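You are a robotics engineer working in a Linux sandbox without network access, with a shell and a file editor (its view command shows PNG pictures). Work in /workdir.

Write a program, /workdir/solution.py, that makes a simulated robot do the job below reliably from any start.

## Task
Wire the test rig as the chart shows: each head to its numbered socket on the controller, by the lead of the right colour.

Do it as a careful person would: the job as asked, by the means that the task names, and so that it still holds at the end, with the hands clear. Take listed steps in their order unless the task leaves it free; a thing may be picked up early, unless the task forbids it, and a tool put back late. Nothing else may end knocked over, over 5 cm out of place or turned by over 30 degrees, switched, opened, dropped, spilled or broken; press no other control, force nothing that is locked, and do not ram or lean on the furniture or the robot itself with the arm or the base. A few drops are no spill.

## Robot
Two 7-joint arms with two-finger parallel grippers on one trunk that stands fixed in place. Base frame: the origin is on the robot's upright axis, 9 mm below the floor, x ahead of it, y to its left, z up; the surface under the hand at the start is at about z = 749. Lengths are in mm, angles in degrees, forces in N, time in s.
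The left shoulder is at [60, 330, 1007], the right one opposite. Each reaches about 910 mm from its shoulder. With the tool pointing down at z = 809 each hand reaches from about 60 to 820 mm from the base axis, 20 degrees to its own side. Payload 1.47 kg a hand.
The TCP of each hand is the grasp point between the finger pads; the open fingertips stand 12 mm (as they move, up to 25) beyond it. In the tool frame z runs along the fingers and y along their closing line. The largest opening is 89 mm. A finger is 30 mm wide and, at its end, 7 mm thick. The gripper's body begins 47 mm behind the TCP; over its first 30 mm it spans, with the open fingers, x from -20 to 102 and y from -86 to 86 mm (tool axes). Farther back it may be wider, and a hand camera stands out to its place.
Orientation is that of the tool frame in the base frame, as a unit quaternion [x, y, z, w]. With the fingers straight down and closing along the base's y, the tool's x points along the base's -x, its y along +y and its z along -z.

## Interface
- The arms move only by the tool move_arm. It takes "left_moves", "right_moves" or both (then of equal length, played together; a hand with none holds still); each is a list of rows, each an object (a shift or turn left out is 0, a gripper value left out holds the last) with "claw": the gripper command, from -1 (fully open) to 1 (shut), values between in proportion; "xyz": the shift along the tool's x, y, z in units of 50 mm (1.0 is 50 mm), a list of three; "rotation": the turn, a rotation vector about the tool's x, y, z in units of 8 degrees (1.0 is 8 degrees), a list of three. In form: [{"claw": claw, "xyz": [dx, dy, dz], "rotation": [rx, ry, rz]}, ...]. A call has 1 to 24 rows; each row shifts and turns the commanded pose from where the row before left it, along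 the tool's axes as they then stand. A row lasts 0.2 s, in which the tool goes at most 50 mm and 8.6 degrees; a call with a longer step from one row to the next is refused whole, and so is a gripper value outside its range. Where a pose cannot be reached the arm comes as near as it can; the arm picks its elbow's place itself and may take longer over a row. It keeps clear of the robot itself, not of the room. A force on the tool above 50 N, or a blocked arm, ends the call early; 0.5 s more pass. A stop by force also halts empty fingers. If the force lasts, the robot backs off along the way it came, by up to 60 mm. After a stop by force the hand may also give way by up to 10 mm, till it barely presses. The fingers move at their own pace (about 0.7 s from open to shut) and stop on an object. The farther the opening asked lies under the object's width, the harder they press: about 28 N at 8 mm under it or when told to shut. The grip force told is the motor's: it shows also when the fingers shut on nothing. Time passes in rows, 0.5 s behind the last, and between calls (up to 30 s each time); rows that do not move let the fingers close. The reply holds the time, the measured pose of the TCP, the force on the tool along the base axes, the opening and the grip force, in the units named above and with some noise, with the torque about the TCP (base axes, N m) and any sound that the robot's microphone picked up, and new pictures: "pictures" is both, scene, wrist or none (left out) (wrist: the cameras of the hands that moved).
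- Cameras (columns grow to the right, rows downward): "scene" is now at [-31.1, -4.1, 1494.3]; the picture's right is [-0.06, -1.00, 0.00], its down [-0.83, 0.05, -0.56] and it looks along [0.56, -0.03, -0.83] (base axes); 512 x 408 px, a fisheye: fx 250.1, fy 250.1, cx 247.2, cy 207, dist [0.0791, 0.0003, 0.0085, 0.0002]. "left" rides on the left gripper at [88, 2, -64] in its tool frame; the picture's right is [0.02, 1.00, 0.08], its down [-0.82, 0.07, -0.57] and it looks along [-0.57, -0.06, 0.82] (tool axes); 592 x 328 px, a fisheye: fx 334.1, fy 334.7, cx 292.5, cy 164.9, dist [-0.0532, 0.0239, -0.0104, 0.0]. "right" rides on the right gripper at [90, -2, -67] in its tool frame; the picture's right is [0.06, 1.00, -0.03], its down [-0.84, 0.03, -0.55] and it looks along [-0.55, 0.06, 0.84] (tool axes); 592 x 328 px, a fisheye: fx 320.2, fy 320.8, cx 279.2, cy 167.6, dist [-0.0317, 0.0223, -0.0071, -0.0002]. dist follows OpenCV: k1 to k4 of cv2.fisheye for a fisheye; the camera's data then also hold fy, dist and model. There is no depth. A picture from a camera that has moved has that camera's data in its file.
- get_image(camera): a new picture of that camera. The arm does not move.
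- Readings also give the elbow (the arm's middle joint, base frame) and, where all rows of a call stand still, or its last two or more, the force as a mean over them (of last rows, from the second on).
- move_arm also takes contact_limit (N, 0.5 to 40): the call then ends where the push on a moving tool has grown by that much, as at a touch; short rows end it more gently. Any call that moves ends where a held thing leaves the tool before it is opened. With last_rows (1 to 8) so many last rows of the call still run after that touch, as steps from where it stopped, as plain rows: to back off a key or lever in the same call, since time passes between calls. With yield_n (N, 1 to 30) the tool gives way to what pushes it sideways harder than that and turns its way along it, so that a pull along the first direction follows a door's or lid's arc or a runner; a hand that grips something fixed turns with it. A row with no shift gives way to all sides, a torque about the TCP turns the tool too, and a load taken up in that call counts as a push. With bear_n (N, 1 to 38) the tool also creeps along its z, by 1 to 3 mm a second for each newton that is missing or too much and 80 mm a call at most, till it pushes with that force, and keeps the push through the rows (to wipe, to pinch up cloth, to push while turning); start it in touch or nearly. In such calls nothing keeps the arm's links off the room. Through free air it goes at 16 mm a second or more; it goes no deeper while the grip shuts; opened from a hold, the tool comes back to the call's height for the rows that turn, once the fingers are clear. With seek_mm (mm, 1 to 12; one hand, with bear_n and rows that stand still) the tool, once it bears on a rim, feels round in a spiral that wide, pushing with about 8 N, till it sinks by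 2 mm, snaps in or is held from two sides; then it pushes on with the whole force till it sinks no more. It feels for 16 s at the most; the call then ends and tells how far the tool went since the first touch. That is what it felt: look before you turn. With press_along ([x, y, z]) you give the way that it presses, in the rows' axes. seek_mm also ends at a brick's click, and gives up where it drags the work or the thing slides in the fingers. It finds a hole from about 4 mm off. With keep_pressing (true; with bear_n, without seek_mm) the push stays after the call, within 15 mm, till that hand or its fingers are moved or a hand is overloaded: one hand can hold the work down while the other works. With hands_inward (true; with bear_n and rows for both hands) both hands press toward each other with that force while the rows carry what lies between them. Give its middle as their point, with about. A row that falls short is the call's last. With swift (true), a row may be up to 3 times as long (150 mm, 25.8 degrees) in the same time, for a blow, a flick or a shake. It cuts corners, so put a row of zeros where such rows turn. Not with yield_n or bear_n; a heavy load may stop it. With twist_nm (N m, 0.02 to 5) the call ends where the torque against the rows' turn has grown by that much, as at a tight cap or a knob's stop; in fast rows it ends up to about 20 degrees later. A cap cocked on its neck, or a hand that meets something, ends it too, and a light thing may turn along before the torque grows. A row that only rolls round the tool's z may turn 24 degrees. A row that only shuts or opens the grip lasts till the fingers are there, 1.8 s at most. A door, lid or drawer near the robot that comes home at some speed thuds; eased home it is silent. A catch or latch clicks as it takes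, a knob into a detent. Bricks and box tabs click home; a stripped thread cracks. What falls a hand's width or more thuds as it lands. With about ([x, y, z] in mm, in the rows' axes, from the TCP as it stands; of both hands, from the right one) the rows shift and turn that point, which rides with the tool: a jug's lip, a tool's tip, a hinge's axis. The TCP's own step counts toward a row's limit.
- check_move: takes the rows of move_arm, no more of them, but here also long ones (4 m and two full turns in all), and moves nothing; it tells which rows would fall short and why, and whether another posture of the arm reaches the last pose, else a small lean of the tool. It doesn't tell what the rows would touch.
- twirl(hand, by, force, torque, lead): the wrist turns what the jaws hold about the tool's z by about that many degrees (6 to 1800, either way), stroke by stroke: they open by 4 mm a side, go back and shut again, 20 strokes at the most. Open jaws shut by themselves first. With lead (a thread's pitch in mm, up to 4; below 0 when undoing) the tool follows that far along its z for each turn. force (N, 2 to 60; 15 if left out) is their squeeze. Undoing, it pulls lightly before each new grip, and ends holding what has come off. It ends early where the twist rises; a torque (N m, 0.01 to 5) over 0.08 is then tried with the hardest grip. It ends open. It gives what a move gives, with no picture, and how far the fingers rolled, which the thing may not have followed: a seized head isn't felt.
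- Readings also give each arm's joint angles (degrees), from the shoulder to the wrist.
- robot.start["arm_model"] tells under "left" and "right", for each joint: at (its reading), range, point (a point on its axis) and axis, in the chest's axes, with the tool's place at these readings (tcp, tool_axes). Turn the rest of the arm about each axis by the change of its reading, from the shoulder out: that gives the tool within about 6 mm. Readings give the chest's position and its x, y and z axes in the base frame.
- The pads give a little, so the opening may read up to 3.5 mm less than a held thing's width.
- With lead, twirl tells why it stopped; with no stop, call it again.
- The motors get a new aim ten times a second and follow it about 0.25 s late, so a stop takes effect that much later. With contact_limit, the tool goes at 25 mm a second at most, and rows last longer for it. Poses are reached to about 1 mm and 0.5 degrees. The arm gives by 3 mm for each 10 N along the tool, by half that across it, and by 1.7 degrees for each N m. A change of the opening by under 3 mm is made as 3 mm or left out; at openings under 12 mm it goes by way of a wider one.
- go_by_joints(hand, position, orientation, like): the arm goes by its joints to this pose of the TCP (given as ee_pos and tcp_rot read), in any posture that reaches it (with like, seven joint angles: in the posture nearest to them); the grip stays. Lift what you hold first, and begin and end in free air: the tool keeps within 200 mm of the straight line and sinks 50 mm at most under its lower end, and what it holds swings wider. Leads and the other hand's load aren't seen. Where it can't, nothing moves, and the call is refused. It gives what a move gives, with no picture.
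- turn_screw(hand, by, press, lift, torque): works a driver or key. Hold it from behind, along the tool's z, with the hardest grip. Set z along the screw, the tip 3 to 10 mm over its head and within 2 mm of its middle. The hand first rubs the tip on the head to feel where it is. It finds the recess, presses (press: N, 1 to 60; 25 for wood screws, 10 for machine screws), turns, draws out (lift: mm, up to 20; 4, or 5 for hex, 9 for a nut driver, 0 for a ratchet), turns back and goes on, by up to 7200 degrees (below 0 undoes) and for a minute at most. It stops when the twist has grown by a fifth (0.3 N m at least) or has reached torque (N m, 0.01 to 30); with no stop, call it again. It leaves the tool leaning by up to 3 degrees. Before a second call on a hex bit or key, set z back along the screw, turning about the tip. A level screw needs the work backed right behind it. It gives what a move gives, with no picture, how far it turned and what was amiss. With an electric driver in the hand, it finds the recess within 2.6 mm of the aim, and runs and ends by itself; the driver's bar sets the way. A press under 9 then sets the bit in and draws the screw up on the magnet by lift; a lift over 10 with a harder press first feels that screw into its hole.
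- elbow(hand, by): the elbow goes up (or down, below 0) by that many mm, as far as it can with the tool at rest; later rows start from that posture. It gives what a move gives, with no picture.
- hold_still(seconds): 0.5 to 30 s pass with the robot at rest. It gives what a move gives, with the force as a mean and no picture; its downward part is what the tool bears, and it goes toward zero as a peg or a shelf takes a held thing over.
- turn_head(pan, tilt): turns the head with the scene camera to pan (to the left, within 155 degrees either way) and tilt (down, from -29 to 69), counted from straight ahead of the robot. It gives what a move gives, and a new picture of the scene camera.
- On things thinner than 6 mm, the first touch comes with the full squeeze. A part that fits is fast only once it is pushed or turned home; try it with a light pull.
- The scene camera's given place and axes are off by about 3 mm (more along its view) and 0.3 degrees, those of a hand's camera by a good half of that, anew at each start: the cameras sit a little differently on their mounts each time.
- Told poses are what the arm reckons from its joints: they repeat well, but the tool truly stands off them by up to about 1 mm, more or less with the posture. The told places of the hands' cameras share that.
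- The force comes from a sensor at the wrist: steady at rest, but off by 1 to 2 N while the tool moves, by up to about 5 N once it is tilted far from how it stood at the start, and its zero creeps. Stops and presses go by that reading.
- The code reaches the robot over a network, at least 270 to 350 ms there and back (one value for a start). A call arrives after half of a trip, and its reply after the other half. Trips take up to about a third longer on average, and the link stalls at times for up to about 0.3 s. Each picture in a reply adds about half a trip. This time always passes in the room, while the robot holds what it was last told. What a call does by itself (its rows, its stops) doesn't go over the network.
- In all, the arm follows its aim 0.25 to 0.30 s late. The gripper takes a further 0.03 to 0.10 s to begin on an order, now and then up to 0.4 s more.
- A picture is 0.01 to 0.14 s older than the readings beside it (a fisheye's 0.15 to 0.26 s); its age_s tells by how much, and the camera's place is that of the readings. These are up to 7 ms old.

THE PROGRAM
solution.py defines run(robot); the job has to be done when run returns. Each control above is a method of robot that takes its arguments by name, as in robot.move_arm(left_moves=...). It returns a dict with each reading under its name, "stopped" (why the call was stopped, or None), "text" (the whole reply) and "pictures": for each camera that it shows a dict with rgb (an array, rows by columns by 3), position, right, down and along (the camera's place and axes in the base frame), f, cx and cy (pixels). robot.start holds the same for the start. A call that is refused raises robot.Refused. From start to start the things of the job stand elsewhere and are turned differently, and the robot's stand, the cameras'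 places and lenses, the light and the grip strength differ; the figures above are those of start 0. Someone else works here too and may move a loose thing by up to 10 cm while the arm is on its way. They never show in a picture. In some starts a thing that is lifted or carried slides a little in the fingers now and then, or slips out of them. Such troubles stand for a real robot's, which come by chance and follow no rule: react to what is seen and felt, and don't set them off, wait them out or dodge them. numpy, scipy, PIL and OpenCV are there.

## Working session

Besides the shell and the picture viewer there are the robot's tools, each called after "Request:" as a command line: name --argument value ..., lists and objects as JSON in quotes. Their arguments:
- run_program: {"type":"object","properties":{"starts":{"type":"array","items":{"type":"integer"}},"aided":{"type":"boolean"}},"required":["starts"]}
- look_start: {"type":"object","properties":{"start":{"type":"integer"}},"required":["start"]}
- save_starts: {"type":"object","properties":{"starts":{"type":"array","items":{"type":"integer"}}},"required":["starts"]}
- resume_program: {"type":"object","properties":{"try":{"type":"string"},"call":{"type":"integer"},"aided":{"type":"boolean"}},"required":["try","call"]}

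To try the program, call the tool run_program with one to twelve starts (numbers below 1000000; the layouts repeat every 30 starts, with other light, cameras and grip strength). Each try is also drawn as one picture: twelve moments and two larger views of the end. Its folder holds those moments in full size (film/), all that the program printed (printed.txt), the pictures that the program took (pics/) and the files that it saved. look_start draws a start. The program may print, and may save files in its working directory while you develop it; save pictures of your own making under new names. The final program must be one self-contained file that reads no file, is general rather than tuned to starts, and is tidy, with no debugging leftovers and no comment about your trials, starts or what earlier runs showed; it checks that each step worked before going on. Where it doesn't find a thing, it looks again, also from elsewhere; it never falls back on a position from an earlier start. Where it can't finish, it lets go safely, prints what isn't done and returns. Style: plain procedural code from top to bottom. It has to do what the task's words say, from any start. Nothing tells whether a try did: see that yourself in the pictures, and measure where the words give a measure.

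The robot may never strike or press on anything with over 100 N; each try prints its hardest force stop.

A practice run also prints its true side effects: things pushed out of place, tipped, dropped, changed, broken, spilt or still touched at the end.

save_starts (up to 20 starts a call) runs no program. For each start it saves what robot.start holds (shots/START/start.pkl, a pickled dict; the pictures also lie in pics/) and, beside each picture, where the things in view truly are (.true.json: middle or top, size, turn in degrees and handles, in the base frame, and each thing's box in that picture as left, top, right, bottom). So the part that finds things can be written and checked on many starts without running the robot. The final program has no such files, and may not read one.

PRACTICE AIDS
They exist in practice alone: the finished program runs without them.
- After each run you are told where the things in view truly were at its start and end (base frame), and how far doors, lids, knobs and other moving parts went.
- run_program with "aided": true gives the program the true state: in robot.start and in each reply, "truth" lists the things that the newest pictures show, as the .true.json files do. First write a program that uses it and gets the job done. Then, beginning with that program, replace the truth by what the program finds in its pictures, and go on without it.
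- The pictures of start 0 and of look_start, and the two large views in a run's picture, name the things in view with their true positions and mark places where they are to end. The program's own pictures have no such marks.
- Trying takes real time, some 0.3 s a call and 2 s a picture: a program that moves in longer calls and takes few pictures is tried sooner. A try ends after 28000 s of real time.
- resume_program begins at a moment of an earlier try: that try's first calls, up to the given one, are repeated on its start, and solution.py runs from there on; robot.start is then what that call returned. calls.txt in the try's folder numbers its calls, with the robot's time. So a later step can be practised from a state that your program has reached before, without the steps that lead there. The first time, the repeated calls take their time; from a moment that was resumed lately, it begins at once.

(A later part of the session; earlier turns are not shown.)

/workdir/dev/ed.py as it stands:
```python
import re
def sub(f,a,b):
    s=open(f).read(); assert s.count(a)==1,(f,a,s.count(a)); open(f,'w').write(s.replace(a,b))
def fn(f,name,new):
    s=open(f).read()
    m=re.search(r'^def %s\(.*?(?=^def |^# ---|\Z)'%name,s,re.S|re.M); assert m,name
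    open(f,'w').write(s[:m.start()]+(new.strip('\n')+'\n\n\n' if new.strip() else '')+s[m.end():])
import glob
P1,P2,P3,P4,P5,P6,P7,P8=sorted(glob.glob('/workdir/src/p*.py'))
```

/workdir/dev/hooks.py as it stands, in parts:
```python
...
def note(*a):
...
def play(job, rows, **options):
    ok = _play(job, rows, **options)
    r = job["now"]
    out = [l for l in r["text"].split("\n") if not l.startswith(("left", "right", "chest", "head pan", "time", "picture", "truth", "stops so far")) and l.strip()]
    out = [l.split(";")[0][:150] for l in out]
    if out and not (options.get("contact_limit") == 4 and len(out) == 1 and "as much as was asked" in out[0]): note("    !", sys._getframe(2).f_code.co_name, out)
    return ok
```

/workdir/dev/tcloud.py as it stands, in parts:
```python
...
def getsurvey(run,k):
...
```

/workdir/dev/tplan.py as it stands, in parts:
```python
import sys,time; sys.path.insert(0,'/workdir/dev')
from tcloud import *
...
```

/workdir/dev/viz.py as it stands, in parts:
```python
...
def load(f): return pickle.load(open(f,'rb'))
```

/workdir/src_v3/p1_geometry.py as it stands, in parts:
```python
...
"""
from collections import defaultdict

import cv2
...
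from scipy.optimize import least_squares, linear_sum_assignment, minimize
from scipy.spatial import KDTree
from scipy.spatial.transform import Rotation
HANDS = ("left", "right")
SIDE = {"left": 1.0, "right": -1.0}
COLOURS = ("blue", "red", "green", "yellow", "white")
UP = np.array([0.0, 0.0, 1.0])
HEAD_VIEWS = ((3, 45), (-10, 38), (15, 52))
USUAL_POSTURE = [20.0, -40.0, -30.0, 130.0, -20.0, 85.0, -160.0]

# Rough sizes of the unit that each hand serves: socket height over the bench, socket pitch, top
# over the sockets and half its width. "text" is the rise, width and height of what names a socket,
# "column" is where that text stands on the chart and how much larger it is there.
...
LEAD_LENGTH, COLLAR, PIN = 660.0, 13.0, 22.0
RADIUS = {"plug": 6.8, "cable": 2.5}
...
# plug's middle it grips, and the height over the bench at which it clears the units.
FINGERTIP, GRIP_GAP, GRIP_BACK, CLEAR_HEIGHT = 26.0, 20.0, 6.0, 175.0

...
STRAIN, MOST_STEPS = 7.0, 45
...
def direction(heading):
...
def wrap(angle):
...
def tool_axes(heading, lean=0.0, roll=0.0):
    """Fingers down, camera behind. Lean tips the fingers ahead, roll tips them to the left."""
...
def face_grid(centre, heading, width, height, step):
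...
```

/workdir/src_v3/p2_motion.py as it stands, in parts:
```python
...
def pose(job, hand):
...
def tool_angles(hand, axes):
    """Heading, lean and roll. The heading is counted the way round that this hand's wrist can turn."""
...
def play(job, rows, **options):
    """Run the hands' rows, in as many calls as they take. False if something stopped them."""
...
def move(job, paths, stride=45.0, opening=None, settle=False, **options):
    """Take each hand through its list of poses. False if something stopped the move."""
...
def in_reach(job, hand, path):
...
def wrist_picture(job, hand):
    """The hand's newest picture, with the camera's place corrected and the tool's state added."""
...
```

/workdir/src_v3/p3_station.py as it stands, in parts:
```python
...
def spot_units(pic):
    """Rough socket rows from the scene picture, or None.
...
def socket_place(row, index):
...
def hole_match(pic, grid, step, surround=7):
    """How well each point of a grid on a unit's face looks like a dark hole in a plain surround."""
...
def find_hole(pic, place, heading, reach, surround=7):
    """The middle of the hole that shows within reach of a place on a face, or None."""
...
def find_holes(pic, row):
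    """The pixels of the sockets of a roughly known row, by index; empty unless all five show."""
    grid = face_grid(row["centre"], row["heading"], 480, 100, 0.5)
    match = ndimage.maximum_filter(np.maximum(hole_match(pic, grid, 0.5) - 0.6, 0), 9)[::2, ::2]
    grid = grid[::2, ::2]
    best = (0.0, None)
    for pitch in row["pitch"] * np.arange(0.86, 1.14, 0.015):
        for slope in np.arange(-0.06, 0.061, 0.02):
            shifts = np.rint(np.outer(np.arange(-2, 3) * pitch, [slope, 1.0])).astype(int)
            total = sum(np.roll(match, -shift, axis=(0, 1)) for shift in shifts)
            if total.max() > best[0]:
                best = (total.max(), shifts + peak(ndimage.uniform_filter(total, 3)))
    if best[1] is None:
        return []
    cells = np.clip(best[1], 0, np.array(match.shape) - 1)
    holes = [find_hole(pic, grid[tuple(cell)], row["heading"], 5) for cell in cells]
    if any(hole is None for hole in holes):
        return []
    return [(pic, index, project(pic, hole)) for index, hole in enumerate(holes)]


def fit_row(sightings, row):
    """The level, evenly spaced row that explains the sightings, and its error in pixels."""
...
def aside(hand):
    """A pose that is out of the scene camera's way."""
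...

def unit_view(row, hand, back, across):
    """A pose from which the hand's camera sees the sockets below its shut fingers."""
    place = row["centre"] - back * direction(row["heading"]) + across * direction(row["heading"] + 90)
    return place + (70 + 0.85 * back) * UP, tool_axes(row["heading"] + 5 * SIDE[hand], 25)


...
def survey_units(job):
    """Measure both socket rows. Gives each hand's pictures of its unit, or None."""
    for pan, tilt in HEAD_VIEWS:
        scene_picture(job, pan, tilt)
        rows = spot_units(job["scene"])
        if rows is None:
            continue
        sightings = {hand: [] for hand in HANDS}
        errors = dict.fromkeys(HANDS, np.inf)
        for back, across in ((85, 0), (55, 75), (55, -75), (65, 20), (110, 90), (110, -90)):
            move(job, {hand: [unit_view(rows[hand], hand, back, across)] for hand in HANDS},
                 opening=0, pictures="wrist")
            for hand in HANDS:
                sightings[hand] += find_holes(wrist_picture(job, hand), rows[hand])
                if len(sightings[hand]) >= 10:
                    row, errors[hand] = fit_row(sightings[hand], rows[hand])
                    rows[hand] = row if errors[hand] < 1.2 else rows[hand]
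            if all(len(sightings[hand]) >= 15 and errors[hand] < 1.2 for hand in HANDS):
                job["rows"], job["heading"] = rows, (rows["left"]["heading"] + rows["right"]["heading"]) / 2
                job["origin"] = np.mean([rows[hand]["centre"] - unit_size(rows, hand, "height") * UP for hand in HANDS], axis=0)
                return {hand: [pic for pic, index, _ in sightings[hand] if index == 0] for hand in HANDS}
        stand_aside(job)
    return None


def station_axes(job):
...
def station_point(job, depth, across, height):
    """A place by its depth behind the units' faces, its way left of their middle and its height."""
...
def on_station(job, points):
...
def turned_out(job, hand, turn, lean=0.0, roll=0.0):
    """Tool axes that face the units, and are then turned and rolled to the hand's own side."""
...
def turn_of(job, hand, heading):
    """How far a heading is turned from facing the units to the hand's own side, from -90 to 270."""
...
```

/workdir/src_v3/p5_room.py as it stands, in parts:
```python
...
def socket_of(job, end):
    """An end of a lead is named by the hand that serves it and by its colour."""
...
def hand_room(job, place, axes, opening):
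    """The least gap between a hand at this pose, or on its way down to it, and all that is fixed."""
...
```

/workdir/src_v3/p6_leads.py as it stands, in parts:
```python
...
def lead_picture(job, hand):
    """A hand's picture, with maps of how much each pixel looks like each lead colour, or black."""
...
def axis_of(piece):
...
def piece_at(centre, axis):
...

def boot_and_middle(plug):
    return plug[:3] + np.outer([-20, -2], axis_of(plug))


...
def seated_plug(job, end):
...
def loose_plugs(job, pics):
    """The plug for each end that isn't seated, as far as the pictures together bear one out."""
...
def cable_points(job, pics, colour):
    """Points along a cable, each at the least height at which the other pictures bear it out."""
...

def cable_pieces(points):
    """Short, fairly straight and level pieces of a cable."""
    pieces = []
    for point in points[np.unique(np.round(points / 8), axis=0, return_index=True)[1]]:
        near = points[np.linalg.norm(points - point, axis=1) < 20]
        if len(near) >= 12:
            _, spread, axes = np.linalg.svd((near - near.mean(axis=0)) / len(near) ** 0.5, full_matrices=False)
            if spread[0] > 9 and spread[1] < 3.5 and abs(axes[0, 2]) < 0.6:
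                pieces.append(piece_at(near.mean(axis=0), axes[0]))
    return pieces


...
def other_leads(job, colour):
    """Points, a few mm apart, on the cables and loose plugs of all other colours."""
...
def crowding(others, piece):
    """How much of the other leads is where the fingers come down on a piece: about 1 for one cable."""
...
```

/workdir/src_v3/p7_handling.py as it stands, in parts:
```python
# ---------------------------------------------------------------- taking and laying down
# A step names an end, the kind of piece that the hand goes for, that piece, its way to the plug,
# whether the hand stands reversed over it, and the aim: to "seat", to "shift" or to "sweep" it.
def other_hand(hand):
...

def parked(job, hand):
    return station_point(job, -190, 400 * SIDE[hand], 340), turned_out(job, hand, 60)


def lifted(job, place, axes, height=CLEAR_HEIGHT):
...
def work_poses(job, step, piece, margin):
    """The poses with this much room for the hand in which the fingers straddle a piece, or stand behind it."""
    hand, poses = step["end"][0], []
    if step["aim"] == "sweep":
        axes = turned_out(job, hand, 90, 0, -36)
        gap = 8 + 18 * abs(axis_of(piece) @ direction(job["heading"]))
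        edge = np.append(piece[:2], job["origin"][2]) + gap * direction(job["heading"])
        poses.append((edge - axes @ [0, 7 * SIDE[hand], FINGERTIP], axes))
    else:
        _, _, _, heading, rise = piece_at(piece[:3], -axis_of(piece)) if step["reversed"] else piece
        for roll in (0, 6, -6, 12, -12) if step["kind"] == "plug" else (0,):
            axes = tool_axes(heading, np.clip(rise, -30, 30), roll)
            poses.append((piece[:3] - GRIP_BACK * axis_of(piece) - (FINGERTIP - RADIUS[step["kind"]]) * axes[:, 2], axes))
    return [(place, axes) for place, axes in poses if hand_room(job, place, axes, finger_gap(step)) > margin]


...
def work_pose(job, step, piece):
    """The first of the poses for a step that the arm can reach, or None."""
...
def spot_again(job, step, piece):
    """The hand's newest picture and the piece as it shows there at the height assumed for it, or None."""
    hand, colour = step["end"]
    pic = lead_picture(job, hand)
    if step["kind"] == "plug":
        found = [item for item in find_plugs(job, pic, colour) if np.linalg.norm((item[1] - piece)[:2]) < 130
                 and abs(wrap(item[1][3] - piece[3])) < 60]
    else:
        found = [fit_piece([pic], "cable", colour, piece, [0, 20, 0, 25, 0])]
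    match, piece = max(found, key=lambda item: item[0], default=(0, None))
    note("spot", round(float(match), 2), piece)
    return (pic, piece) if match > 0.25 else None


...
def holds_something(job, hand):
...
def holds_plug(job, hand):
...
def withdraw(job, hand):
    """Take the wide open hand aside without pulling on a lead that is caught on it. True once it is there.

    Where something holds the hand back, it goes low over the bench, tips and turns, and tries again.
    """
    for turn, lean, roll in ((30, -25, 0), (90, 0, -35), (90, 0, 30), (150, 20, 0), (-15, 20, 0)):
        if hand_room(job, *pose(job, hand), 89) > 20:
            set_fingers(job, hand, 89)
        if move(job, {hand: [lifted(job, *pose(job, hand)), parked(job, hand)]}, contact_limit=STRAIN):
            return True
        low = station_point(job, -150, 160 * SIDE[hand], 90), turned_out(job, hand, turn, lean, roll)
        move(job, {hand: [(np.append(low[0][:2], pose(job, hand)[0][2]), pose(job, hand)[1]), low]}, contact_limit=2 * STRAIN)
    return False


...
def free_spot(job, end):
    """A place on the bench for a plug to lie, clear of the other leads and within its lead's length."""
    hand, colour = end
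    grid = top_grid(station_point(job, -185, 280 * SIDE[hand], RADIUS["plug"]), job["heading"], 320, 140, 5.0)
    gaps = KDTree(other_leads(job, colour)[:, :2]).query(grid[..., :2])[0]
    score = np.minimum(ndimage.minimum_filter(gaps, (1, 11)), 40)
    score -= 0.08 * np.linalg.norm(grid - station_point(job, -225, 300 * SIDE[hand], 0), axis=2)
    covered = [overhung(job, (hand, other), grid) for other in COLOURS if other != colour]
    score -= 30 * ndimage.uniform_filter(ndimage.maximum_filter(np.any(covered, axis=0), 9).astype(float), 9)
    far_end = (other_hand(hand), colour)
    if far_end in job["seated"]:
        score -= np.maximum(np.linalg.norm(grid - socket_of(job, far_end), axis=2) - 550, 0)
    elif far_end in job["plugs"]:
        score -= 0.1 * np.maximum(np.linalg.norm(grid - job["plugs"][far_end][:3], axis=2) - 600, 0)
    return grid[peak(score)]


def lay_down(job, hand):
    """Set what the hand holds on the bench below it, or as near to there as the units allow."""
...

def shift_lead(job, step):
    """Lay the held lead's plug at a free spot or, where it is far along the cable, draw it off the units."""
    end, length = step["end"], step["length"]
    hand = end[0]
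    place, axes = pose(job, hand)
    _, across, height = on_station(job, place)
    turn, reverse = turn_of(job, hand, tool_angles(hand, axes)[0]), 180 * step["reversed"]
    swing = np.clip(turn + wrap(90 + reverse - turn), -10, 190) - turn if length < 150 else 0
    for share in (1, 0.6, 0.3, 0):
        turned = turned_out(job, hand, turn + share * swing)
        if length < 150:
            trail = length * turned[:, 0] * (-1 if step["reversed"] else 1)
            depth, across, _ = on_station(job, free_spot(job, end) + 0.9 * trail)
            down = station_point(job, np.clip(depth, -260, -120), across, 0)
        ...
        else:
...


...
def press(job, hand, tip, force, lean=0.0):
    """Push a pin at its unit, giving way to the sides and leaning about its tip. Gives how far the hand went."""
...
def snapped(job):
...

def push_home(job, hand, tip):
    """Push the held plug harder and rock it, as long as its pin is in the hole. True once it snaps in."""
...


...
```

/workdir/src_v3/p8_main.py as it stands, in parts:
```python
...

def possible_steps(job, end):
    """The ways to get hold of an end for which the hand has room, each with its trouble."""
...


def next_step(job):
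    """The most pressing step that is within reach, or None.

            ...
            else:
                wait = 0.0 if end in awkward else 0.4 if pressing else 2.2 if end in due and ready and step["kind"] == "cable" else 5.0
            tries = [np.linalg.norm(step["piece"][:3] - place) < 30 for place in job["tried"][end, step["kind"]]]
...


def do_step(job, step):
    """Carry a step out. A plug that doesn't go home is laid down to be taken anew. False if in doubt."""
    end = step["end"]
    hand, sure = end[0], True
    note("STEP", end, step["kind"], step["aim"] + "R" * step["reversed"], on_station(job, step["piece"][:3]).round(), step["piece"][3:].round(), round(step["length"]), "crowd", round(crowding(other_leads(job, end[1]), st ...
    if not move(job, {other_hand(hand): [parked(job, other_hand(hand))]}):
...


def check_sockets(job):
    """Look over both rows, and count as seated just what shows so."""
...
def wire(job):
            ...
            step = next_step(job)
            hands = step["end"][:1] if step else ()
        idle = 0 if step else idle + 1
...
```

View /workdir/tmp/a.png

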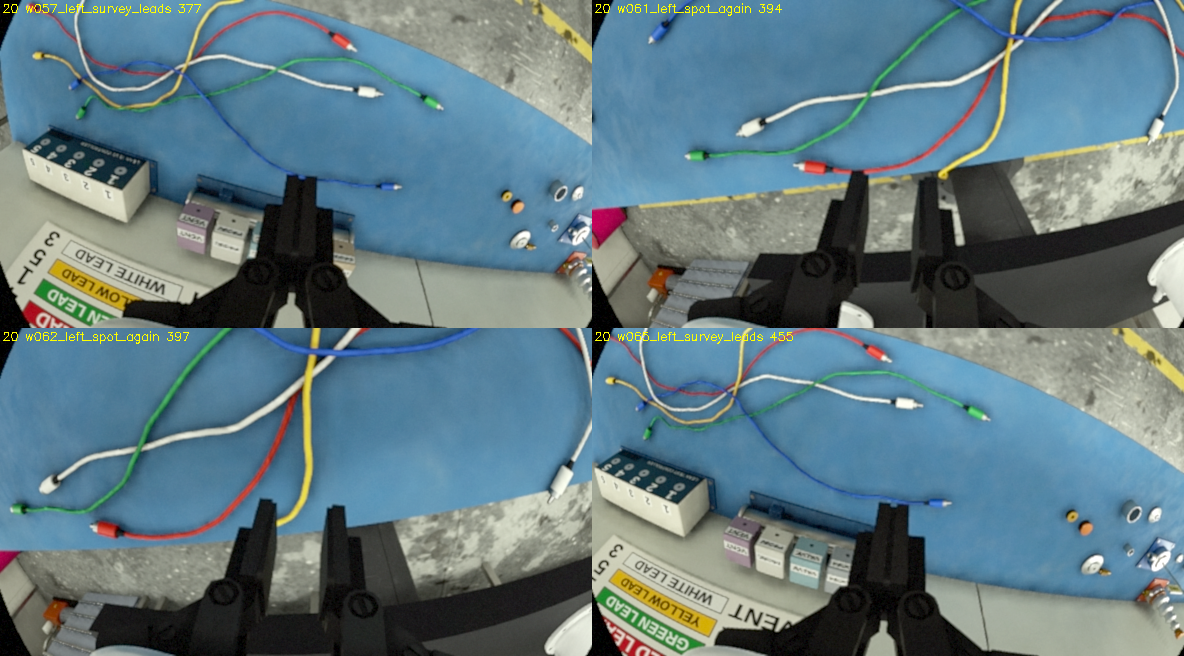

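```bash
cd /workdir && cat > /tmp/e.py <<'EOF'
import sys; sys.path.insert(0,'/workdir/dev')
from ed import *
sub(P1,'26.0, 20.0, 6.0, 175.0','26.0, 20.0, 8.0, 175.0')
sub(P1,'from scipy.spatial import KDTree','from scipy.sparse.csgraph import dijkstra\nfrom scipy.spatial import KDTree, distance_matrix')
# posture
fn(P3,'unwind','''
def wrist_flipped(job, hand):
    _, _, _, _, twist, bend, _ = job["now"][hand + "_joint angles"]
    return abs(twist) > 100 or bend < 0


def unwind(job, hand, place, axes):
    """If the wrist is flipped or can't turn to the outside, go by the joints to a pose in the usual posture."""
    if wrist_flipped(job, hand) or job["now"][hand + "_joint angles"][6] > 0:
        with suppress(job["robot"].Refused):
            job["now"] = job["robot"].go_by_joints(hand=hand, position=place.tolist(), like=USUAL_POSTURE,
                                                   orientation=Rotation.from_matrix(axes).as_quat().tolist())
        note("  ! unwound", job["now"][hand + "_joint angles"], job["now"]["stopped"])
''')
sub(P1,'from collections import defaultdict','from collections import defaultdict\nfrom contextlib import suppress')
fn(P3,'unit_view','''
def unit_view(row, hand, back, across, height, lean):
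    """A pose from which the hand's camera sees the sockets below its shut fingers."""
    place = row["centre"] - back * direction(row["heading"]) + across * direction(row["heading"] + 90)
    return place + height * UP, tool_axes(row["heading"] + 5 * SIDE[hand], lean)
''')
sub(P3,'''        for back, across in ((85, 0), (55, 75), (55, -75), (65, 20), (110, 90), (110, -90)):
            move(job, {hand: [unit_view(rows[hand], hand, back, across)] for hand in HANDS},
                 opening=0, pictures="wrist")
''','''        for view in UNIT_VIEWS:
            move(job, {hand: [unit_view(rows[hand], hand, *view)] for hand in HANDS}, opening=0, settle=True)
''')
sub(P3,'len(sightings[hand]) >= 15 and','len(sightings[hand]) >= 25 and')
sub(P1,'HEAD_VIEWS = ((3, 45), (-10, 38), (15, 52))\n','')
sub(P1,'''
# Rough sizes of the unit''','''
# The head's pan and tilt, and a hand's way back, way across, height and lean, for looking at the units.
HEAD_VIEWS = ((3, 45), (-10, 38), (15, 52))
UNIT_VIEWS = ((85, 0, 142, 25), (55, 75, 117, 25), (55, -75, 117, 25), (15, 0, 145, 12), (105, 0, 95, 25),
              (110, 90, 160, 25), (110, -90, 160, 25), (65, 20, 125, 25))

# Rough sizes of the unit''')
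# cable pieces with arc length
fn(P6,'cable_pieces','''
def cable_pieces(points, start):
    """Short, fairly straight and level pieces of a cable that point away from a start, with their way from there."""
    nodes = np.vstack([start, points[np.unique(np.round(points / 8), axis=0, return_index=True)[1]]])
    gaps = distance_matrix(nodes, nodes)
    ways = dijkstra(gaps + 0.7 * np.maximum(gaps - 30, 0), indices=0)
    pieces = []
    for node, way, neighbours in zip(nodes, ways, gaps < 30):
        near = points[np.linalg.norm(points - node, axis=1) < 20]
        if len(near) >= 12:
            _, spread, axes = np.linalg.svd((near - near.mean(axis=0)) / len(near) ** 0.5, full_matrices=False)
            outward = ((nodes[neighbours] - node) @ axes[0]) @ (ways[neighbours] - way)
            if spread[0] > 9 and spread[1] < 3.5 and abs(axes[0, 2]) < 0.6:
                pieces.append((piece_at(near.mean(axis=0), np.copysign(1, outward) * axes[0]), way))
    return pieces
''')
sub(P6,'def boot_and_middle(','''def reverse(piece):
    return piece_at(piece[:3], -axis_of(piece))


def boot_and_middle(''')
# steps name their hand
s=open(P7).read()
s=s.replace('step["end"][0]','step["hand"]')
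open(P7,'w').write(s)
sub(P7,'# A step names an end, the kind of piece that the hand goes for, that piece, its way to the plug,','# A step names an end, a hand, the kind of piece that it goes for, that piece, its way to the plug,')
sub(P7,'piece_at(piece[:3], -axis_of(piece)) if step','reverse(piece) if step')
sub(P7,'''    hand, colour = step["end"]
    pic = lead_picture(job, hand)
''','''    pic, colour = lead_picture(job, step["hand"]), step["end"][1]
''')
sub(P7,'''parked(job, hand)]}, contact_limit=STRAIN):
            return True
''','''parked(job, hand)]}, contact_limit=STRAIN):
            unwind(job, hand, *parked(job, hand))
            unwind(job, hand, *aside(hand))
            return True
''')
sub(P7,'station_point(job, -185, 280 * SIDE[hand], RADIUS["plug"]), job["heading"], 320, 140, 5.0)','station_point(job, -180, 280 * SIDE[hand], RADIUS["plug"]), job["heading"], 320, 120, 5.0)')
sub(P7,'station_point(job, -225, 300 * SIDE[hand], 0)','station_point(job, -210, 300 * SIDE[hand], 0)')
fn(P7,'shift_lead','''
def within_lead(job, step, place):
    """The nearest place to this one to which a held piece can go without pulling at a seated far end."""
    far_end = other_end(step["end"])
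    if far_end not in job["seated"]:
        return place
    anchor = socket_of(job, far_end) - 70 * direction(job["heading"])
    slack = max(LEAD_LENGTH - step["length"] - 85, 100)
    reach = np.sqrt(max(slack ** 2 - (place - anchor)[2] ** 2, 100 ** 2))
    offset = (place - anchor) * [1, 1, 0]
    return place - offset * max(1 - reach / np.linalg.norm(offset), 0)


def lift_lead(job, step, height):
    """Raise the held lead. If it is snagged, try again from nearer to its plug and from farther off."""
    hand = step["hand"]
    place, axes = pose(job, hand)
    for shift in (0, 110, -110):
        low = place + 15 * UP
        if shift:
            low = within_lead(job, step, low + shift * direction(step["piece"][3]))
        path = [(low, axes), lifted(job, low, axes, height)]
        if not shift or hand_room(job, low, axes, GRIP_GAP) > 10 and in_reach(job, hand, path):
            if move(job, {hand: path}, contact_limit=STRAIN) or not holds_something(job, hand):
                return holds_something(job, hand)
            move(job, {hand: [(place + 15 * UP, axes)]}, stride=10)
    return False


def path_to_spot(job, step, start, share):
    """The way, or this share of it, that lays the plug near a held piece at a free spot and points it outward."""
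    end, hand, piece = step["end"], step["hand"], step["piece"]
    place, axes = pose(job, hand)
    straight = step["length"] * direction(piece[3])
    trails = np.array([straight, (job["plugs"][end] - piece)[:3] * [1, 1, 0] if end in job["plugs"] else straight])
    pointing = piece_at(place, direction(piece[3]) + trails.sum(axis=0))[3]
    turn = turn_of(job, hand, tool_angles(hand, axes)[0])
    swing = share * (np.clip(turn + SIDE[hand] * wrap(job["heading"] + 90 * SIDE[end[0]] - pointing), -10, 190) - turn)
    trails = Rotation.from_euler("z", swing * SIDE[hand], degrees=True).apply(trails)
    depth, across, _ = on_station(job, start + share * (free_spot(job, end) - 0.9 * trails.mean(axis=0) - start))
    frontmost = -240 + 0.25 * step["length"] - min(np.min(trails @ direction(job["heading"])), 25)
    down = station_point(job, min(max(depth, frontmost), -120), across, 0)
    over = np.append((down + 1.3 * trails.mean(axis=0) * 0.3)[:2], place[2])
    return over, down, turned_out(job, hand, turn + swing)


def path_to_middle(job, step, start, share):
    """The way, or this share of it, that drags a far-off plug off the units or off the bench's edge."""
    end, piece = step["end"], step["piece"]
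    place, axes = pose(job, step["hand"])
    plug = job["plugs"][end][:3] if end in job["plugs"] else piece[:3] + 100 * axis_of(piece)
    depths = (-210 - 60 * share, -210) if on_station(job, plug)[0] > -190 else (-150 + 40 * share, -150)
    across = on_station(job, start)[1]
    across += share * SIDE[end[0]] * np.clip(-across * SIDE[end[0]], 30, 200)
    out, down = (station_point(job, depth, across, 0) for depth in depths)
    rise = np.sqrt(np.clip((step["length"] + 90) ** 2 - np.linalg.norm(out - plug) ** 2, 0, 240 ** 2))
    return np.append(out[:2], max(start[2] + rise, place[2])), down, axes


def shift_lead(job, step):
    """Carry the held lead to where its plug is easier to take, and lay it down."""
    hand, near = step["hand"], step["length"] < 160
    start = pose(job, hand)[0]
    if lift_lead(job, step, CLEAR_HEIGHT if near or step["end"] not in job["plugs"] else 90):
        for share in (1, 0.7, 0.4, 0):
            over, down, axes = (path_to_spot if near else path_to_middle)(job, step, start, share)
            path = [(within_lead(job, step, place), axes) for place in (over, down + (FINGERTIP + 25) * UP)]
            if in_reach(job, hand, path):
                move(job, {hand: [((pose(job, hand)[0] + path[0][0]) / 2, pose(job, hand)[1])] + path}, contact_limit=STRAIN)
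                break
    lay_down(job, hand)
''')
sub(P7,'1.3 * trails.mean(axis=0) * 0.3','0.4 * trails.mean(axis=0)')
sub(P7,'def parked(','''def other_end(end):
    return other_hand(end[0]), end[1]


def parked(''')
sub(P7,'    far_end = (other_hand(hand), colour)\n','    far_end = other_end(end)\n')
fn(P7,'push_home','''
def push_home(job, hand, tip, doubtful):
    """Push the held plug harder and rock it, but not if its pin is doubtful and doesn't sink. True once it snaps in."""
    log = []
    for force, lean in ((6, 0), (14, 0), (20, 0), (26, 0), (29, 0), (29, 5), (29, 5), (29, 5),
                        (32, -6), (32, -6), (32, -6), (35, 4), (38, 4)):
        travel = press(job, hand, tip, force, lean)
        log.append(round(float(travel), 1))
        if snapped(job) or blocked(job) or not holds_plug(job, hand) or (doubtful and force == 14 and travel < 1.0):
            break
    note("pushed", force, "snap", snapped(job), log, "lean", round(tool_angles(hand, pose(job, hand)[1])[1], 1))
    return snapped(job)
''')
sub(P7,'def push_home(','''def blocked(job):
    return "blocked" in (job["now"]["stopped"] or "")


def push_home(''')
fn(P7,'plug_in','''
def sight_socket(job, end, front):
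    """Where the socket shows from a pose in front of it, or else from beside that; None if the hand is stopped."""
    hand, socket = end[0], socket_of(job, end)
    heading = job["rows"][hand]["heading"]
    for offset in (np.zeros(3), 30 * UP - 32 * SIDE[hand] * direction(heading + 90)):
        if not move(job, {hand: [(front[0] + offset * UP, front[1]), (front[0] + offset, front[1])]}, stride=12, pictures="wrist"):
            return None
        hole = find_hole(wrist_picture(job, hand), socket, heading, 6, surround=5)
        note("front", "hole", None if hole is None else hole - socket, offset[2], job["now"][hand + "_joint angles"])
        if offset.any() and not move(job, {hand: [(front[0] + offset * UP, front[1]), front]}, stride=12):
            return None
        if hole is not None:
            return hole
    return socket


def plug_in(job, end, held):
    """Carry a held plug to its socket and push it home. If that fails, the hand backs off with it."""
    hand = end[0]
    heading = job["rows"][hand]["heading"]
    socket, ahead, tip = socket_of(job, end), direction(heading), held - [PIN, 0, 0]

    def before(gap):
        return socket - gap * ahead - axes @ tip, axes

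    for roll in (0, 10, -10, 20, -20, 30, -30):
        axes = tool_axes(heading, 1.5, roll)
        path = [lifted(job, *pose(job, hand)), lifted(job, *before(60)), (before(14)[0] + 25 * UP, axes), before(14)]
        if in_reach(job, hand, path + [before(-30)]):
            break
    else:
        return False
    for part in (path[:2], path[2:]):
        if not move(job, {hand: part}, contact_limit=STRAIN) or wrist_flipped(job, hand):
            return False
    socket = sight_socket(job, end, before(14))
    if socket is None:
        return False
    for feel_round in (False, True):
        if not (holds_plug(job, hand) and move(job, {hand: [before(3)]}, stride=6, settle=True)):
            break
        if feel_round:
            play(job, {hand: [{}] * 4}, bear_n=9, seek_mm=7, press_along=(ahead @ axes).tolist(), about=tip.tolist())
        home = snapped(job) or push_home(job, hand, tip, doubtful=not feel_round)
        note("home" if home else "stuck", (pose(job, hand)[0] - before(COLLAR - PIN)[0]) @ station_axes(job).T)
        press(job, hand, tip, 1)
        if home:
            return True
        move(job, {hand: [(pose(job, hand)[0] - 12 * ahead, pose(job, hand)[1]), before(12)]}, stride=6, settle=True)
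    move(job, {hand: [before(25), lifted(job, *before(25))]}, contact_limit=STRAIN)
    return False
''')
fn(P8,'possible_steps','''
def holds_on(job, end):
    """The kind, piece and way to the plug of each hold by which an end can be moved. The pieces point to the plug."""
    plugs, far_end = job["plugs"], other_end(end)
    start = plugs.get(end, plugs.get(far_end, seated_plug(job, far_end)))
    holds = [("plug", plugs[end], 0.0)] if end in plugs else []
    for piece, way in cable_pieces(job["cables"][end[1]], boot_and_middle(start)[0]):
        if way > 25 and not (far_end in job["seated"] and np.linalg.norm(piece[:3] - socket_of(job, far_end)) < 150):
            holds.append(("cable", reverse(piece), way + 20) if end in plugs else ("cable", piece, max(LEAD_LENGTH - way, 60)))
    return holds


def possible_steps(job, end):
    """The ways to get hold of an end for which a hand has room, each with its trouble."""
    steps, others = [], other_leads(job, end[1])
    for kind, piece, length in holds_on(job, end):
        depth, across, height = on_station(job, piece[:3])
        for hand in HANDS if across * SIDE[end[0]] < -100 else end[:1]:
            trouble = length / 350 + 1.5 * crowding(others, piece) + abs(piece[4]) / 100 + 0.8 * (hand != end[0])
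            turn = turn_of(job, hand, piece[3])
            ways = [("seat", False, 0.0, kind == "plug" and hand == end[0] and -25 < turn < 190),
                    ("shift", False, 0.0, -25 < turn < 190),
                    ("shift", True, 0.3, not 10 < turn < 160),
                    ("sweep", False, 0.7, kind == "cable" and depth > -80 and height < 12 and abs(turn % 180 - 90) < 40)]
            for aim, backward, extra, fits in ways:
                step = {"end": end, "hand": hand, "kind": kind, "piece": piece, "length": length, "reversed": backward, "aim": aim}
                if fits and work_poses(job, step, piece, 6):
                    steps.append((trouble + extra, step))
    return steps
''')
sub(P8,'wait = 0.0 if end in awkward else 0.4 if pressing','wait = -1.5 if end not in plugs else 0.0 if end in awkward else 0.4 if pressing')
sub(P8,'''    end = step["end"]
    hand, sure = end[0], True
''','''    end, hand, sure = step["end"], step["hand"], True
''')
sub(P8,'"R" * step["reversed"],','"R" * step["reversed"] + "X" * (hand != end[0]),')
sub(P8,'hands = step["end"][:1] if step else ()','hands = [step["hand"]] if step else []')
EOF
python3 /tmp/e.py && cat dev/tplan.py dev/exp9.py; cat > /tmp/t.py <<'EOF'
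import sys; sys.path.insert(0,'/workdir/dev')
from lib import *
run='/workdir/runs/018_start0'
job=load(sorted(glob.glob(run+'/w*check_sockets.pkl'))[-1])['job']
import json
from PIL import Image
f=sorted(glob.glob(run+'/pics/*scene.png'))[:3];print(f)
for g in f:
    pic=json.load(open(g[:-4]+'.json')); pic['rgb']=np.array(Image.open(g))[...,:3]; pic['position']=np.array(pic['position']); pic.setdefault('f',pic.get('fx'))
    rows=spot_units(pic); print(rows and {h:(rows[h]['centre']-job['rows'][h]['centre'],rows[h]['heading']-job['heading']) for h in HANDS})
EOF
python3 /tmp/t.py
```

```text
import sys,time; sys.path.insert(0,'/workdir/dev')
from tcloud import *
import lib
G=lead_picture.__globals__
G['note']=lambda *a:print(*a); G['in_reach']=lambda *a:True
def plan(run,k):
    job,pics=getsurvey(run,k)
    job['plugs']=loose_plugs(job,pics);job['cables']={c:cable_points(job,pics,c) for c in COLOURS}
    job['tried']=defaultdict(list)
    for end in job["sockets"]:
        job["unseen"][end] = 0 if end in job["plugs"] or end in job["seated"] else job["unseen"][end] + 1
    t=time.time();s=next_step(job);print(round(time.time()-t,1),s and (s['end'],s['kind'],s['aim'],s['reversed'],on_station(job,s['piece'][:3]).round(),int(s['piece'][3]),int(s['length']),on_station(job,free_spot(job,s['end']))))
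    return job,s
if __name__=='__main__':
    for a in sys.argv[1:]:
        run,k=a.split(':');plan(run,int(k))

def run(robot):
    n = 83 if robot.start["time"] < 600 else 174
    d = pickle.load(open("/workdir/runs/016_start16/w%03d_left_plug_in.pkl" % n, "rb"))
    job = dict(d["job"], robot=robot, now=robot.start); _J[0] = job
    hand = "left"; ahead = direction(job["rows"][hand]["heading"]); S = station_axes(job)
    p0, axes = pose(job, hand); p0 = p0 + 14 * ahead; tip = np.array([-28.5, 0, 18]); t0 = p0 + axes @ tip
    def show(tag=""):
        r = job["now"]; p, R = pose(job, hand)
        note(tag, (p + R @ tip - t0) @ S.T, np.array(r.get(hand + "_mean force", r[hand + "_ft_force"])) @ S.T, tool_angles(hand, R), r[hand + "_opening"])
    move(job, {hand: [(p0 - 3 * ahead, axes)]}, stride=6, settle=True); show()
    for force, lean in ((6, 0), (14, 0), (20, 0), (26, 0), (26, 5), (26, 5), (26, 5), (26, 5)):
        a = ahead @ pose(job, hand)[1]
        play(job, {hand: [{"xyz": (a / 1000).tolist(), "rotation": [0, -lean / 80, 0]}] * 10}, bear_n=force, yield_n=1.5, press_along=a.tolist(), about=tip.tolist()); show((force, lean))
        if "snap" in job["now"]["text"]: break
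    wrist_picture(job, hand)
    let_go(job, hand)
    wrist_picture(job, hand)
['/workdir/runs/018_start0/pics/000_scene.png', '/workdir/runs/018_start0/pics/002_scene.png', '/workdir/runs/018_start0/pics/013_scene.png']
{'left': (array([ 5.9, 52.3, -6.4]), np.float64(1.0361884748284789)), 'right': (array([14.9, -0.1, -6.1]), np.float64(1.0361884748284789))}
{'left': (array([ 23.5, -14.8,  -6.4]), np.float64(-1.9638115251715211)), 'right': (array([14.6,  1.7, -6.1]), np.float64(-1.9638115251715211))}
{'left': (array([ -5.5, -16.4,  -6.4]), np.float64(2.036188474828479)), 'right': (array([11. , -0.8, -6.1]), np.float64(2.036188474828479))}
```

```bash
cd /workdir && sed -i 's/wait = -1.5 if end not in plugs/wait = -1.0 if end not in plugs/' src/p8_main.py && cat >> /tmp/t.py <<'EOF'
g=f[1];pic=json.load(open(g[:-4]+'.json')); pic['rgb']=np.array(Image.open(g))[...,:3]; pic['position']=np.array(pic['position']); pic.setdefault('f',pic.get('fx'))
rows=spot_units(pic);S={h:[] for h in HANDS}
for g in sorted(glob.glob(run+'/w*survey_units.pkl'))[:12]:
    d=load(g);h=d['hand'];n=find_holes(d['pic'],rows[h]);S[h]+=n
    e=None
    if len(S[h])>=10:
        row,e=fit_row(S[h],rows[h]); rows[h]=row if e<1.2 else rows[h]
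    print(h,len(n),e)
EOF
python3 /tmp/t.py | tail -12 | tr '\n' ';'; cat dev/tcloud.py | head -20
```

```text
left 0 None;right 5 None;left 0 None;right 5 0.15056768475379614;left 0 None;right 5 0.17618378034699345;left 0 None;right 5 0.23321095975400918;left 5 None;right 5 0.23362724300016752;left 5 0.3337356194471913;right 5 0.2164633049007901;import sys,time; sys.path.insert(0,'/workdir/dev')
from lib import *
BGR={'blue':(255,120,0),'red':(0,0,255),'green':(0,200,0),'yellow':(0,220,255),'white':(255,255,255)}
def surveys(run):
    F=sorted(glob.glob(f'/workdir/runs/{run}/w*_survey_leads.pkl'))
    n=4 if run<'016' else 6
    return [F[i:i+n] for i in range(0,len(F),n)]
def getsurvey(run,k):
    L=[asleads(load(f)) for f in surveys(run)[k]]
    return L[-1][0],[p for _,p in L]
def plot(job,clouds,s=.6):
    im=np.zeros((int(590*s),int(1060*s),3),np.uint8)
    for lo,hi in fixed_boxes(job)[1::2]:
        cv2.rectangle(im,(int((530-hi[1])*s),0),(int((530-lo[1])*s),int((88-lo[0])*s)),(70,70,70),-1)
    cv2.line(im,(0,int(393*s)),(2000,int(393*s)),(70,70,70))
    for c,P in clouds.items():
        for d,a,h in on_station(job,P):
            cv2.circle(im,(int((530-a)*s),int((88-d)*s)),0,BGR[c]);cv2.circle(im,(int((530-a)*s),int((580-h)*s)),0,BGR[c])
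    return im
if __name__=='__main__':
```

```bash
cd /workdir && cat >> /tmp/t.py <<'EOF'
rows=spot_units(pic)
for g in sorted(glob.glob(run+'/w*left_survey_units.pkl'))[:4]:
    p=load(g)['pic'];row=rows['left'];out=[]
    for i in range(5):
        t=socket_place(job['rows']['left'],i);n=direction(row['heading']);ray=t-p['position']
        q=p['position']+ray*((row['centre']-p['position'])@n)/(ray@n)
        grid=face_grid(q,row['heading'],20,20,.25)
        out.append((np.round((q-row['centre'])[1:]).tolist(),round(float(hole_match(p,grid,.25).max()),2)))
    print(out)
EOF
python3 /tmp/t.py | tail -4
```

```text
[([159.0, -22.0], 0.9), ([86.0, -19.0], 0.91), ([16.0, -17.0], 0.92), ([-53.0, -14.0], 0.88), ([-119.0, -12.0], 0.94)]
[([148.0, -22.0], 0.87), ([74.0, -19.0], 0.88), ([3.0, -17.0], 0.9), ([-65.0, -14.0], 0.88), ([-132.0, -12.0], 0.93)]
[([180.0, -22.0], 0.85), ([103.0, -19.0], 0.89), ([29.0, -16.0], 0.89), ([-42.0, -14.0], 0.86), ([-111.0, -11.0], 0.93)]
[([158.0, -22.0], 0.88), ([84.0, -19.0], 0.9), ([13.0, -16.0], 0.91), ([-56.0, -14.0], 0.88), ([-123.0, -11.0], 0.95)]
```

```bash
cd /workdir && cat > /tmp/e.py <<'EOF'
import sys; sys.path.insert(0,'/workdir/dev')
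from ed import *
sub(P3,'np.arange(0.86, 1.14, 0.015)','np.arange(0.82, 1.25, 0.015)')
sub(P3,'- 0.6, 0), 9)[::2, ::2]','- 0.6, 0), 13)[::2, ::2]')
sub(P3,'row["heading"], 5) for cell','row["heading"], 8) for cell')
EOF
python3 /tmp/e.py; python3 /tmp/t.py | tail -16 | head -12 | cut -c1-14 | tr '\n' ';'; cat > dev/tplan.py <<'EOF'
import sys,time; sys.path.insert(0,'/workdir/dev')
from tcloud import *
import lib
G=lead_picture.__globals__
G['note']=lambda *a:None; G['in_reach']=lambda *a:True
def plan(run,k):
    job,pics=getsurvey(run,k)
    job['plugs']=loose_plugs(job,pics);job['cables']={c:cable_points(job,pics,c) for c in COLOURS}
    job['tried']=defaultdict(list)
    t=time.time();s=next_step(job)
    if s is None: print('none'); return job,s
    st=lambda p:on_station(job,p).round().astype(int)
    print(run[9:],k,'%.1fs'%(time.time()-t),*s['end'],s['hand'][0],s['kind'],s['aim'],'R'*s['reversed'],st(s['piece'][:3]),int(s['piece'][3]),'L',int(s['length']),'plug',st(job['plugs'][s['end']][:3]) if s['end'] in job['plugs'] else None,end=' ')
    if s['aim']=='shift':
        p,R=work_pose(job,s,s['piece']);near=s['length']<160
        up=lifted(job,p,R,175 if near else 90)[0]
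        job['now']={s['hand']+'_ee_pos':up,s['hand']+'_tcp_rot':Rotation.from_matrix(R).as_quat()}
        o,d,A=(path_to_spot if near else path_to_middle)(job,s,p,1)
        print('->',st(within_lead(job,s,o)),st(within_lead(job,s,d+50*UP)),'turn',int(tool_angles(s['hand'],R)[0]),int(tool_angles(s['hand'],A)[0]),'spot',st(free_spot(job,s['end']))[:2],end='')
    print()
    return job,s
if __name__=='__main__':
    for a in sys.argv[1:]:
        run,ks=a.split(':')
        for k in ks.split(','): plan(run,int(k))
EOF
echo; python3 dev/tplan.py 018_start20:0,1,2,4,6,7,17,18 018_start18:0,1,7,8 018_start0:0,3,14,15,17 018_start8:9,10,14
```

```text
left 5 None;right 5 None;left 5 0.17652;right 5 0.1505;left 5 0.51785;right 5 0.1761;left 5 0.49582;right 5 0.2332;left 5 0.46472;right 5 0.2336;left 5 0.50596;right 5 0.2164;
20 0 2.5s right white r cable shift  [-252 -139    9] -177 L 71 plug None -> [-222 -169  175] [-222 -141   50] turn -177 -87 spot [-240 -205]
20 1 2.5s right white r cable shift  [-245 -140    7] -179 L 78 plug None -> [-220 -166  175] [-220 -135   50] turn -179 -87 spot [-240 -205]
20 2 2.4s right white r cable shift  [-253 -130    9] -168 L 74 plug None -> [-221 -168  175] [-221 -138   50] turn -168 -87 spot [-240 -205]
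20 4 2.4s right white r cable shift  [-244 -151    8] 172 L 81 plug None -> [-220 -164  175] [-220 -132   50] turn -187 -87 spot [-240 -205]
20 6 1.8s left yellow l cable shift  [-254   17    9] 168 L 200 plug None -> [-110   46  197] [-150   46   50] turn 168 168 spot [-190  405]
20 7 2.1s left yellow l cable shift  [-247   17   20] -178 L 215 plug None -> [-110   47  230] [-150   47   50] turn 181 181 spot [-190  405]
20 17 1.5s right yellow r cable shift  [-285  401   22] -159 L 504 plug None -> [-110  200  286] [-150  200   50] turn -159 -159 spot [-240 -120]
20 18 1.1s left green l plug seat  [-242  370    7] 84 L 0 plug [-242  370    7] 
18 0 2.5s right white r cable shift  [-116   65   22] -34 L 364 plug None -> [-270    0  282] [-210    0   50] turn -34 -34 spot [-240 -215]
18 1 2.6s right white r cable shift  [-113   63   23] -33 L 359 plug None -> [-270    0  282] [-210    0   50] turn -33 -33 spot [-240 -220]
18 7 2.1s right white r cable shift  [-107  -38    8] 0 L 237 plug None -> [-270  -67  225] [-210  -67   50] turn 0 0 spot [-240 -215]
18 8 2.2s right white r cable shift  [-73 -43  10] 25 L 208 plug None -> [-270  -75   90] [-210  -75   50] turn 25 25 spot [-240 -215]
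0 0 2.5s left blue l cable shift  [ -90 -121    4] 90 L 339 plug None -> [-270    0  267] [-210    0   50] turn 90 90 spot [-215  280]
0 3 2.4s left blue l cable sweep  [-34  94   4] 61 L 99 plug [-10 191   7] 
0 14 0.8s right red r cable shift  [-184 -118    6] -107 L 108 plug None -> [-211 -186  175] [-213 -147   50] turn -107 -92 spot [-220 -245]
0 15 0.7s right red r cable shift  [-182 -112    7] -107 L 100 plug None -> [-215 -194  175] [-215 -155   50] turn -107 -92 spot [-220 -245]
0 17 0.6s right red r plug seat  [-194 -256    7] 181 L 0 plug [-194 -256    7] 
8 9 1.3s right blue r cable shift  [-72 -15  16] -90 L 264 plug [ -49 -273    7] -> [-219   50  186] [-186   21   50] turn -90 -90 spot [-230 -180]
8 10 1.2s right blue r cable shift  [-140 -185   12] -10 L 57 plug [ -96 -156    7] -> [-207 -104  175] [-207  -84   50] turn -10 -112 spot [-240 -130]
8 14 0.6s right green r cable shift R [-118  -47    7] 164 L 109 plug [-173 -108    7] -> [-143 -263  175] [-120 -267   50] turn -15 6 spot [-215 -310]
```

```bash
cd /workdir && cat > /tmp/e.py <<'EOF'
import sys; sys.path.insert(0,'/workdir/dev')
from ed import *
sub(P7,'piece[:3] + 100 * axis_of(piece)','piece[:3] + 0.6 * step["length"] * direction(piece[3])')
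sub(P7,'''    depths = (-210 - 60 * share, -210) if on_station(job, plug)[0] > -190 else (-150 + 40 * share, -150)
    across = on_station(job, start)[1]
    across += share * SIDE[end[0]] * np.clip(-across * SIDE[end[0]], 30, 200)
''','''    plug_depth, plug_across, _ = on_station(job, plug)
    depths = (-210 - 60 * share, -210) if plug_depth > -190 else (-150 + 40 * share, -150)
    across = on_station(job, start)[1] + share * SIDE[end[0]] * np.clip(-plug_across * SIDE[end[0]], 30, 200)
''')
sub(P8,'max(LEAD_LENGTH - way, 60)','max(LEAD_LENGTH - 30 - way, 60)')
EOF
python3 /tmp/e.py; grep -E "STEP.*white|!" runs/016_start18/log.txt | grep -A1 "right', 'white" | cut -c1-150; cat src/p*.py dev/hooks.py > solution.py; python3 -m pyflakes solution.py; sed -i 's/"stops so far"))/"stops so far", "hardest"))/' dev/hooks.py;  cat src/p*.py dev/hooks.py > solution.py
```

```text
  74.2 STEP ('right', 'white') cable [-112.   10.    4.] [-56.   2.] 306 crowd 0.01
 106.2     ! move_into_the_open ['stopped in row 6 (right hand): the force on the tool changed by as much as was asked']
 129.5 STEP ('right', 'white') cable [-47.   5.   8.] [-2.  3.] 91 crowd 0.09
 295.5     ! push_home ['heard: snap']
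--
 438.4 STEP ('right', 'white') plug [-209. -320.    7.] [295.   0.] 0 crowd 0.0
 490.2     ! push_home ['heard: snap']
python3.13: No module named pyflakes
```

```bash
cd /workdir && echo "MOST_STEPS = 30" >> dev/hooks.py && cat src/p*.py dev/hooks.py > solution.py && cat > dev/names.py <<'EOF'
import symtable,builtins,sys,ast
src=open('/workdir/solution.py').read(); top=symtable.symtable(src,'s','exec')
G={s.get_name() for s in top.get_symbols() if s.is_assigned() or s.is_imported() or s.is_namespace()}|set(dir(builtins))
used={n.id for n in ast.walk(ast.parse(src)) if isinstance(n,ast.Name) and isinstance(n.ctx,ast.Load)}
def walk(t):
    for s in t.get_symbols():
        if s.is_global() and s.is_referenced() and s.get_name() not in G: print('undefined',t.get_name(),s.get_name())
    for c in t.get_children(): walk(c)
walk(top)
print('unused globals',sorted(n for n in G-set(dir(builtins))-used if n!='run' and len(n)>2))
for f in ast.parse(src).body:
    if isinstance(f,ast.FunctionDef):
        st={n.id for n in ast.walk(f) if isinstance(n,ast.Name) and isinstance(n.ctx,ast.Store)}|{a.arg for a in f.args.args}
        ld={n.id for n in ast.walk(f) if isinstance(n,ast.Name) and isinstance(n.ctx,ast.Load)}
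        if st-ld-{'_'}: print('unused in',f.name,st-ld-{'_'})
EOF
python3 dev/names.py
```

```text
unused globals ['minimize']
```

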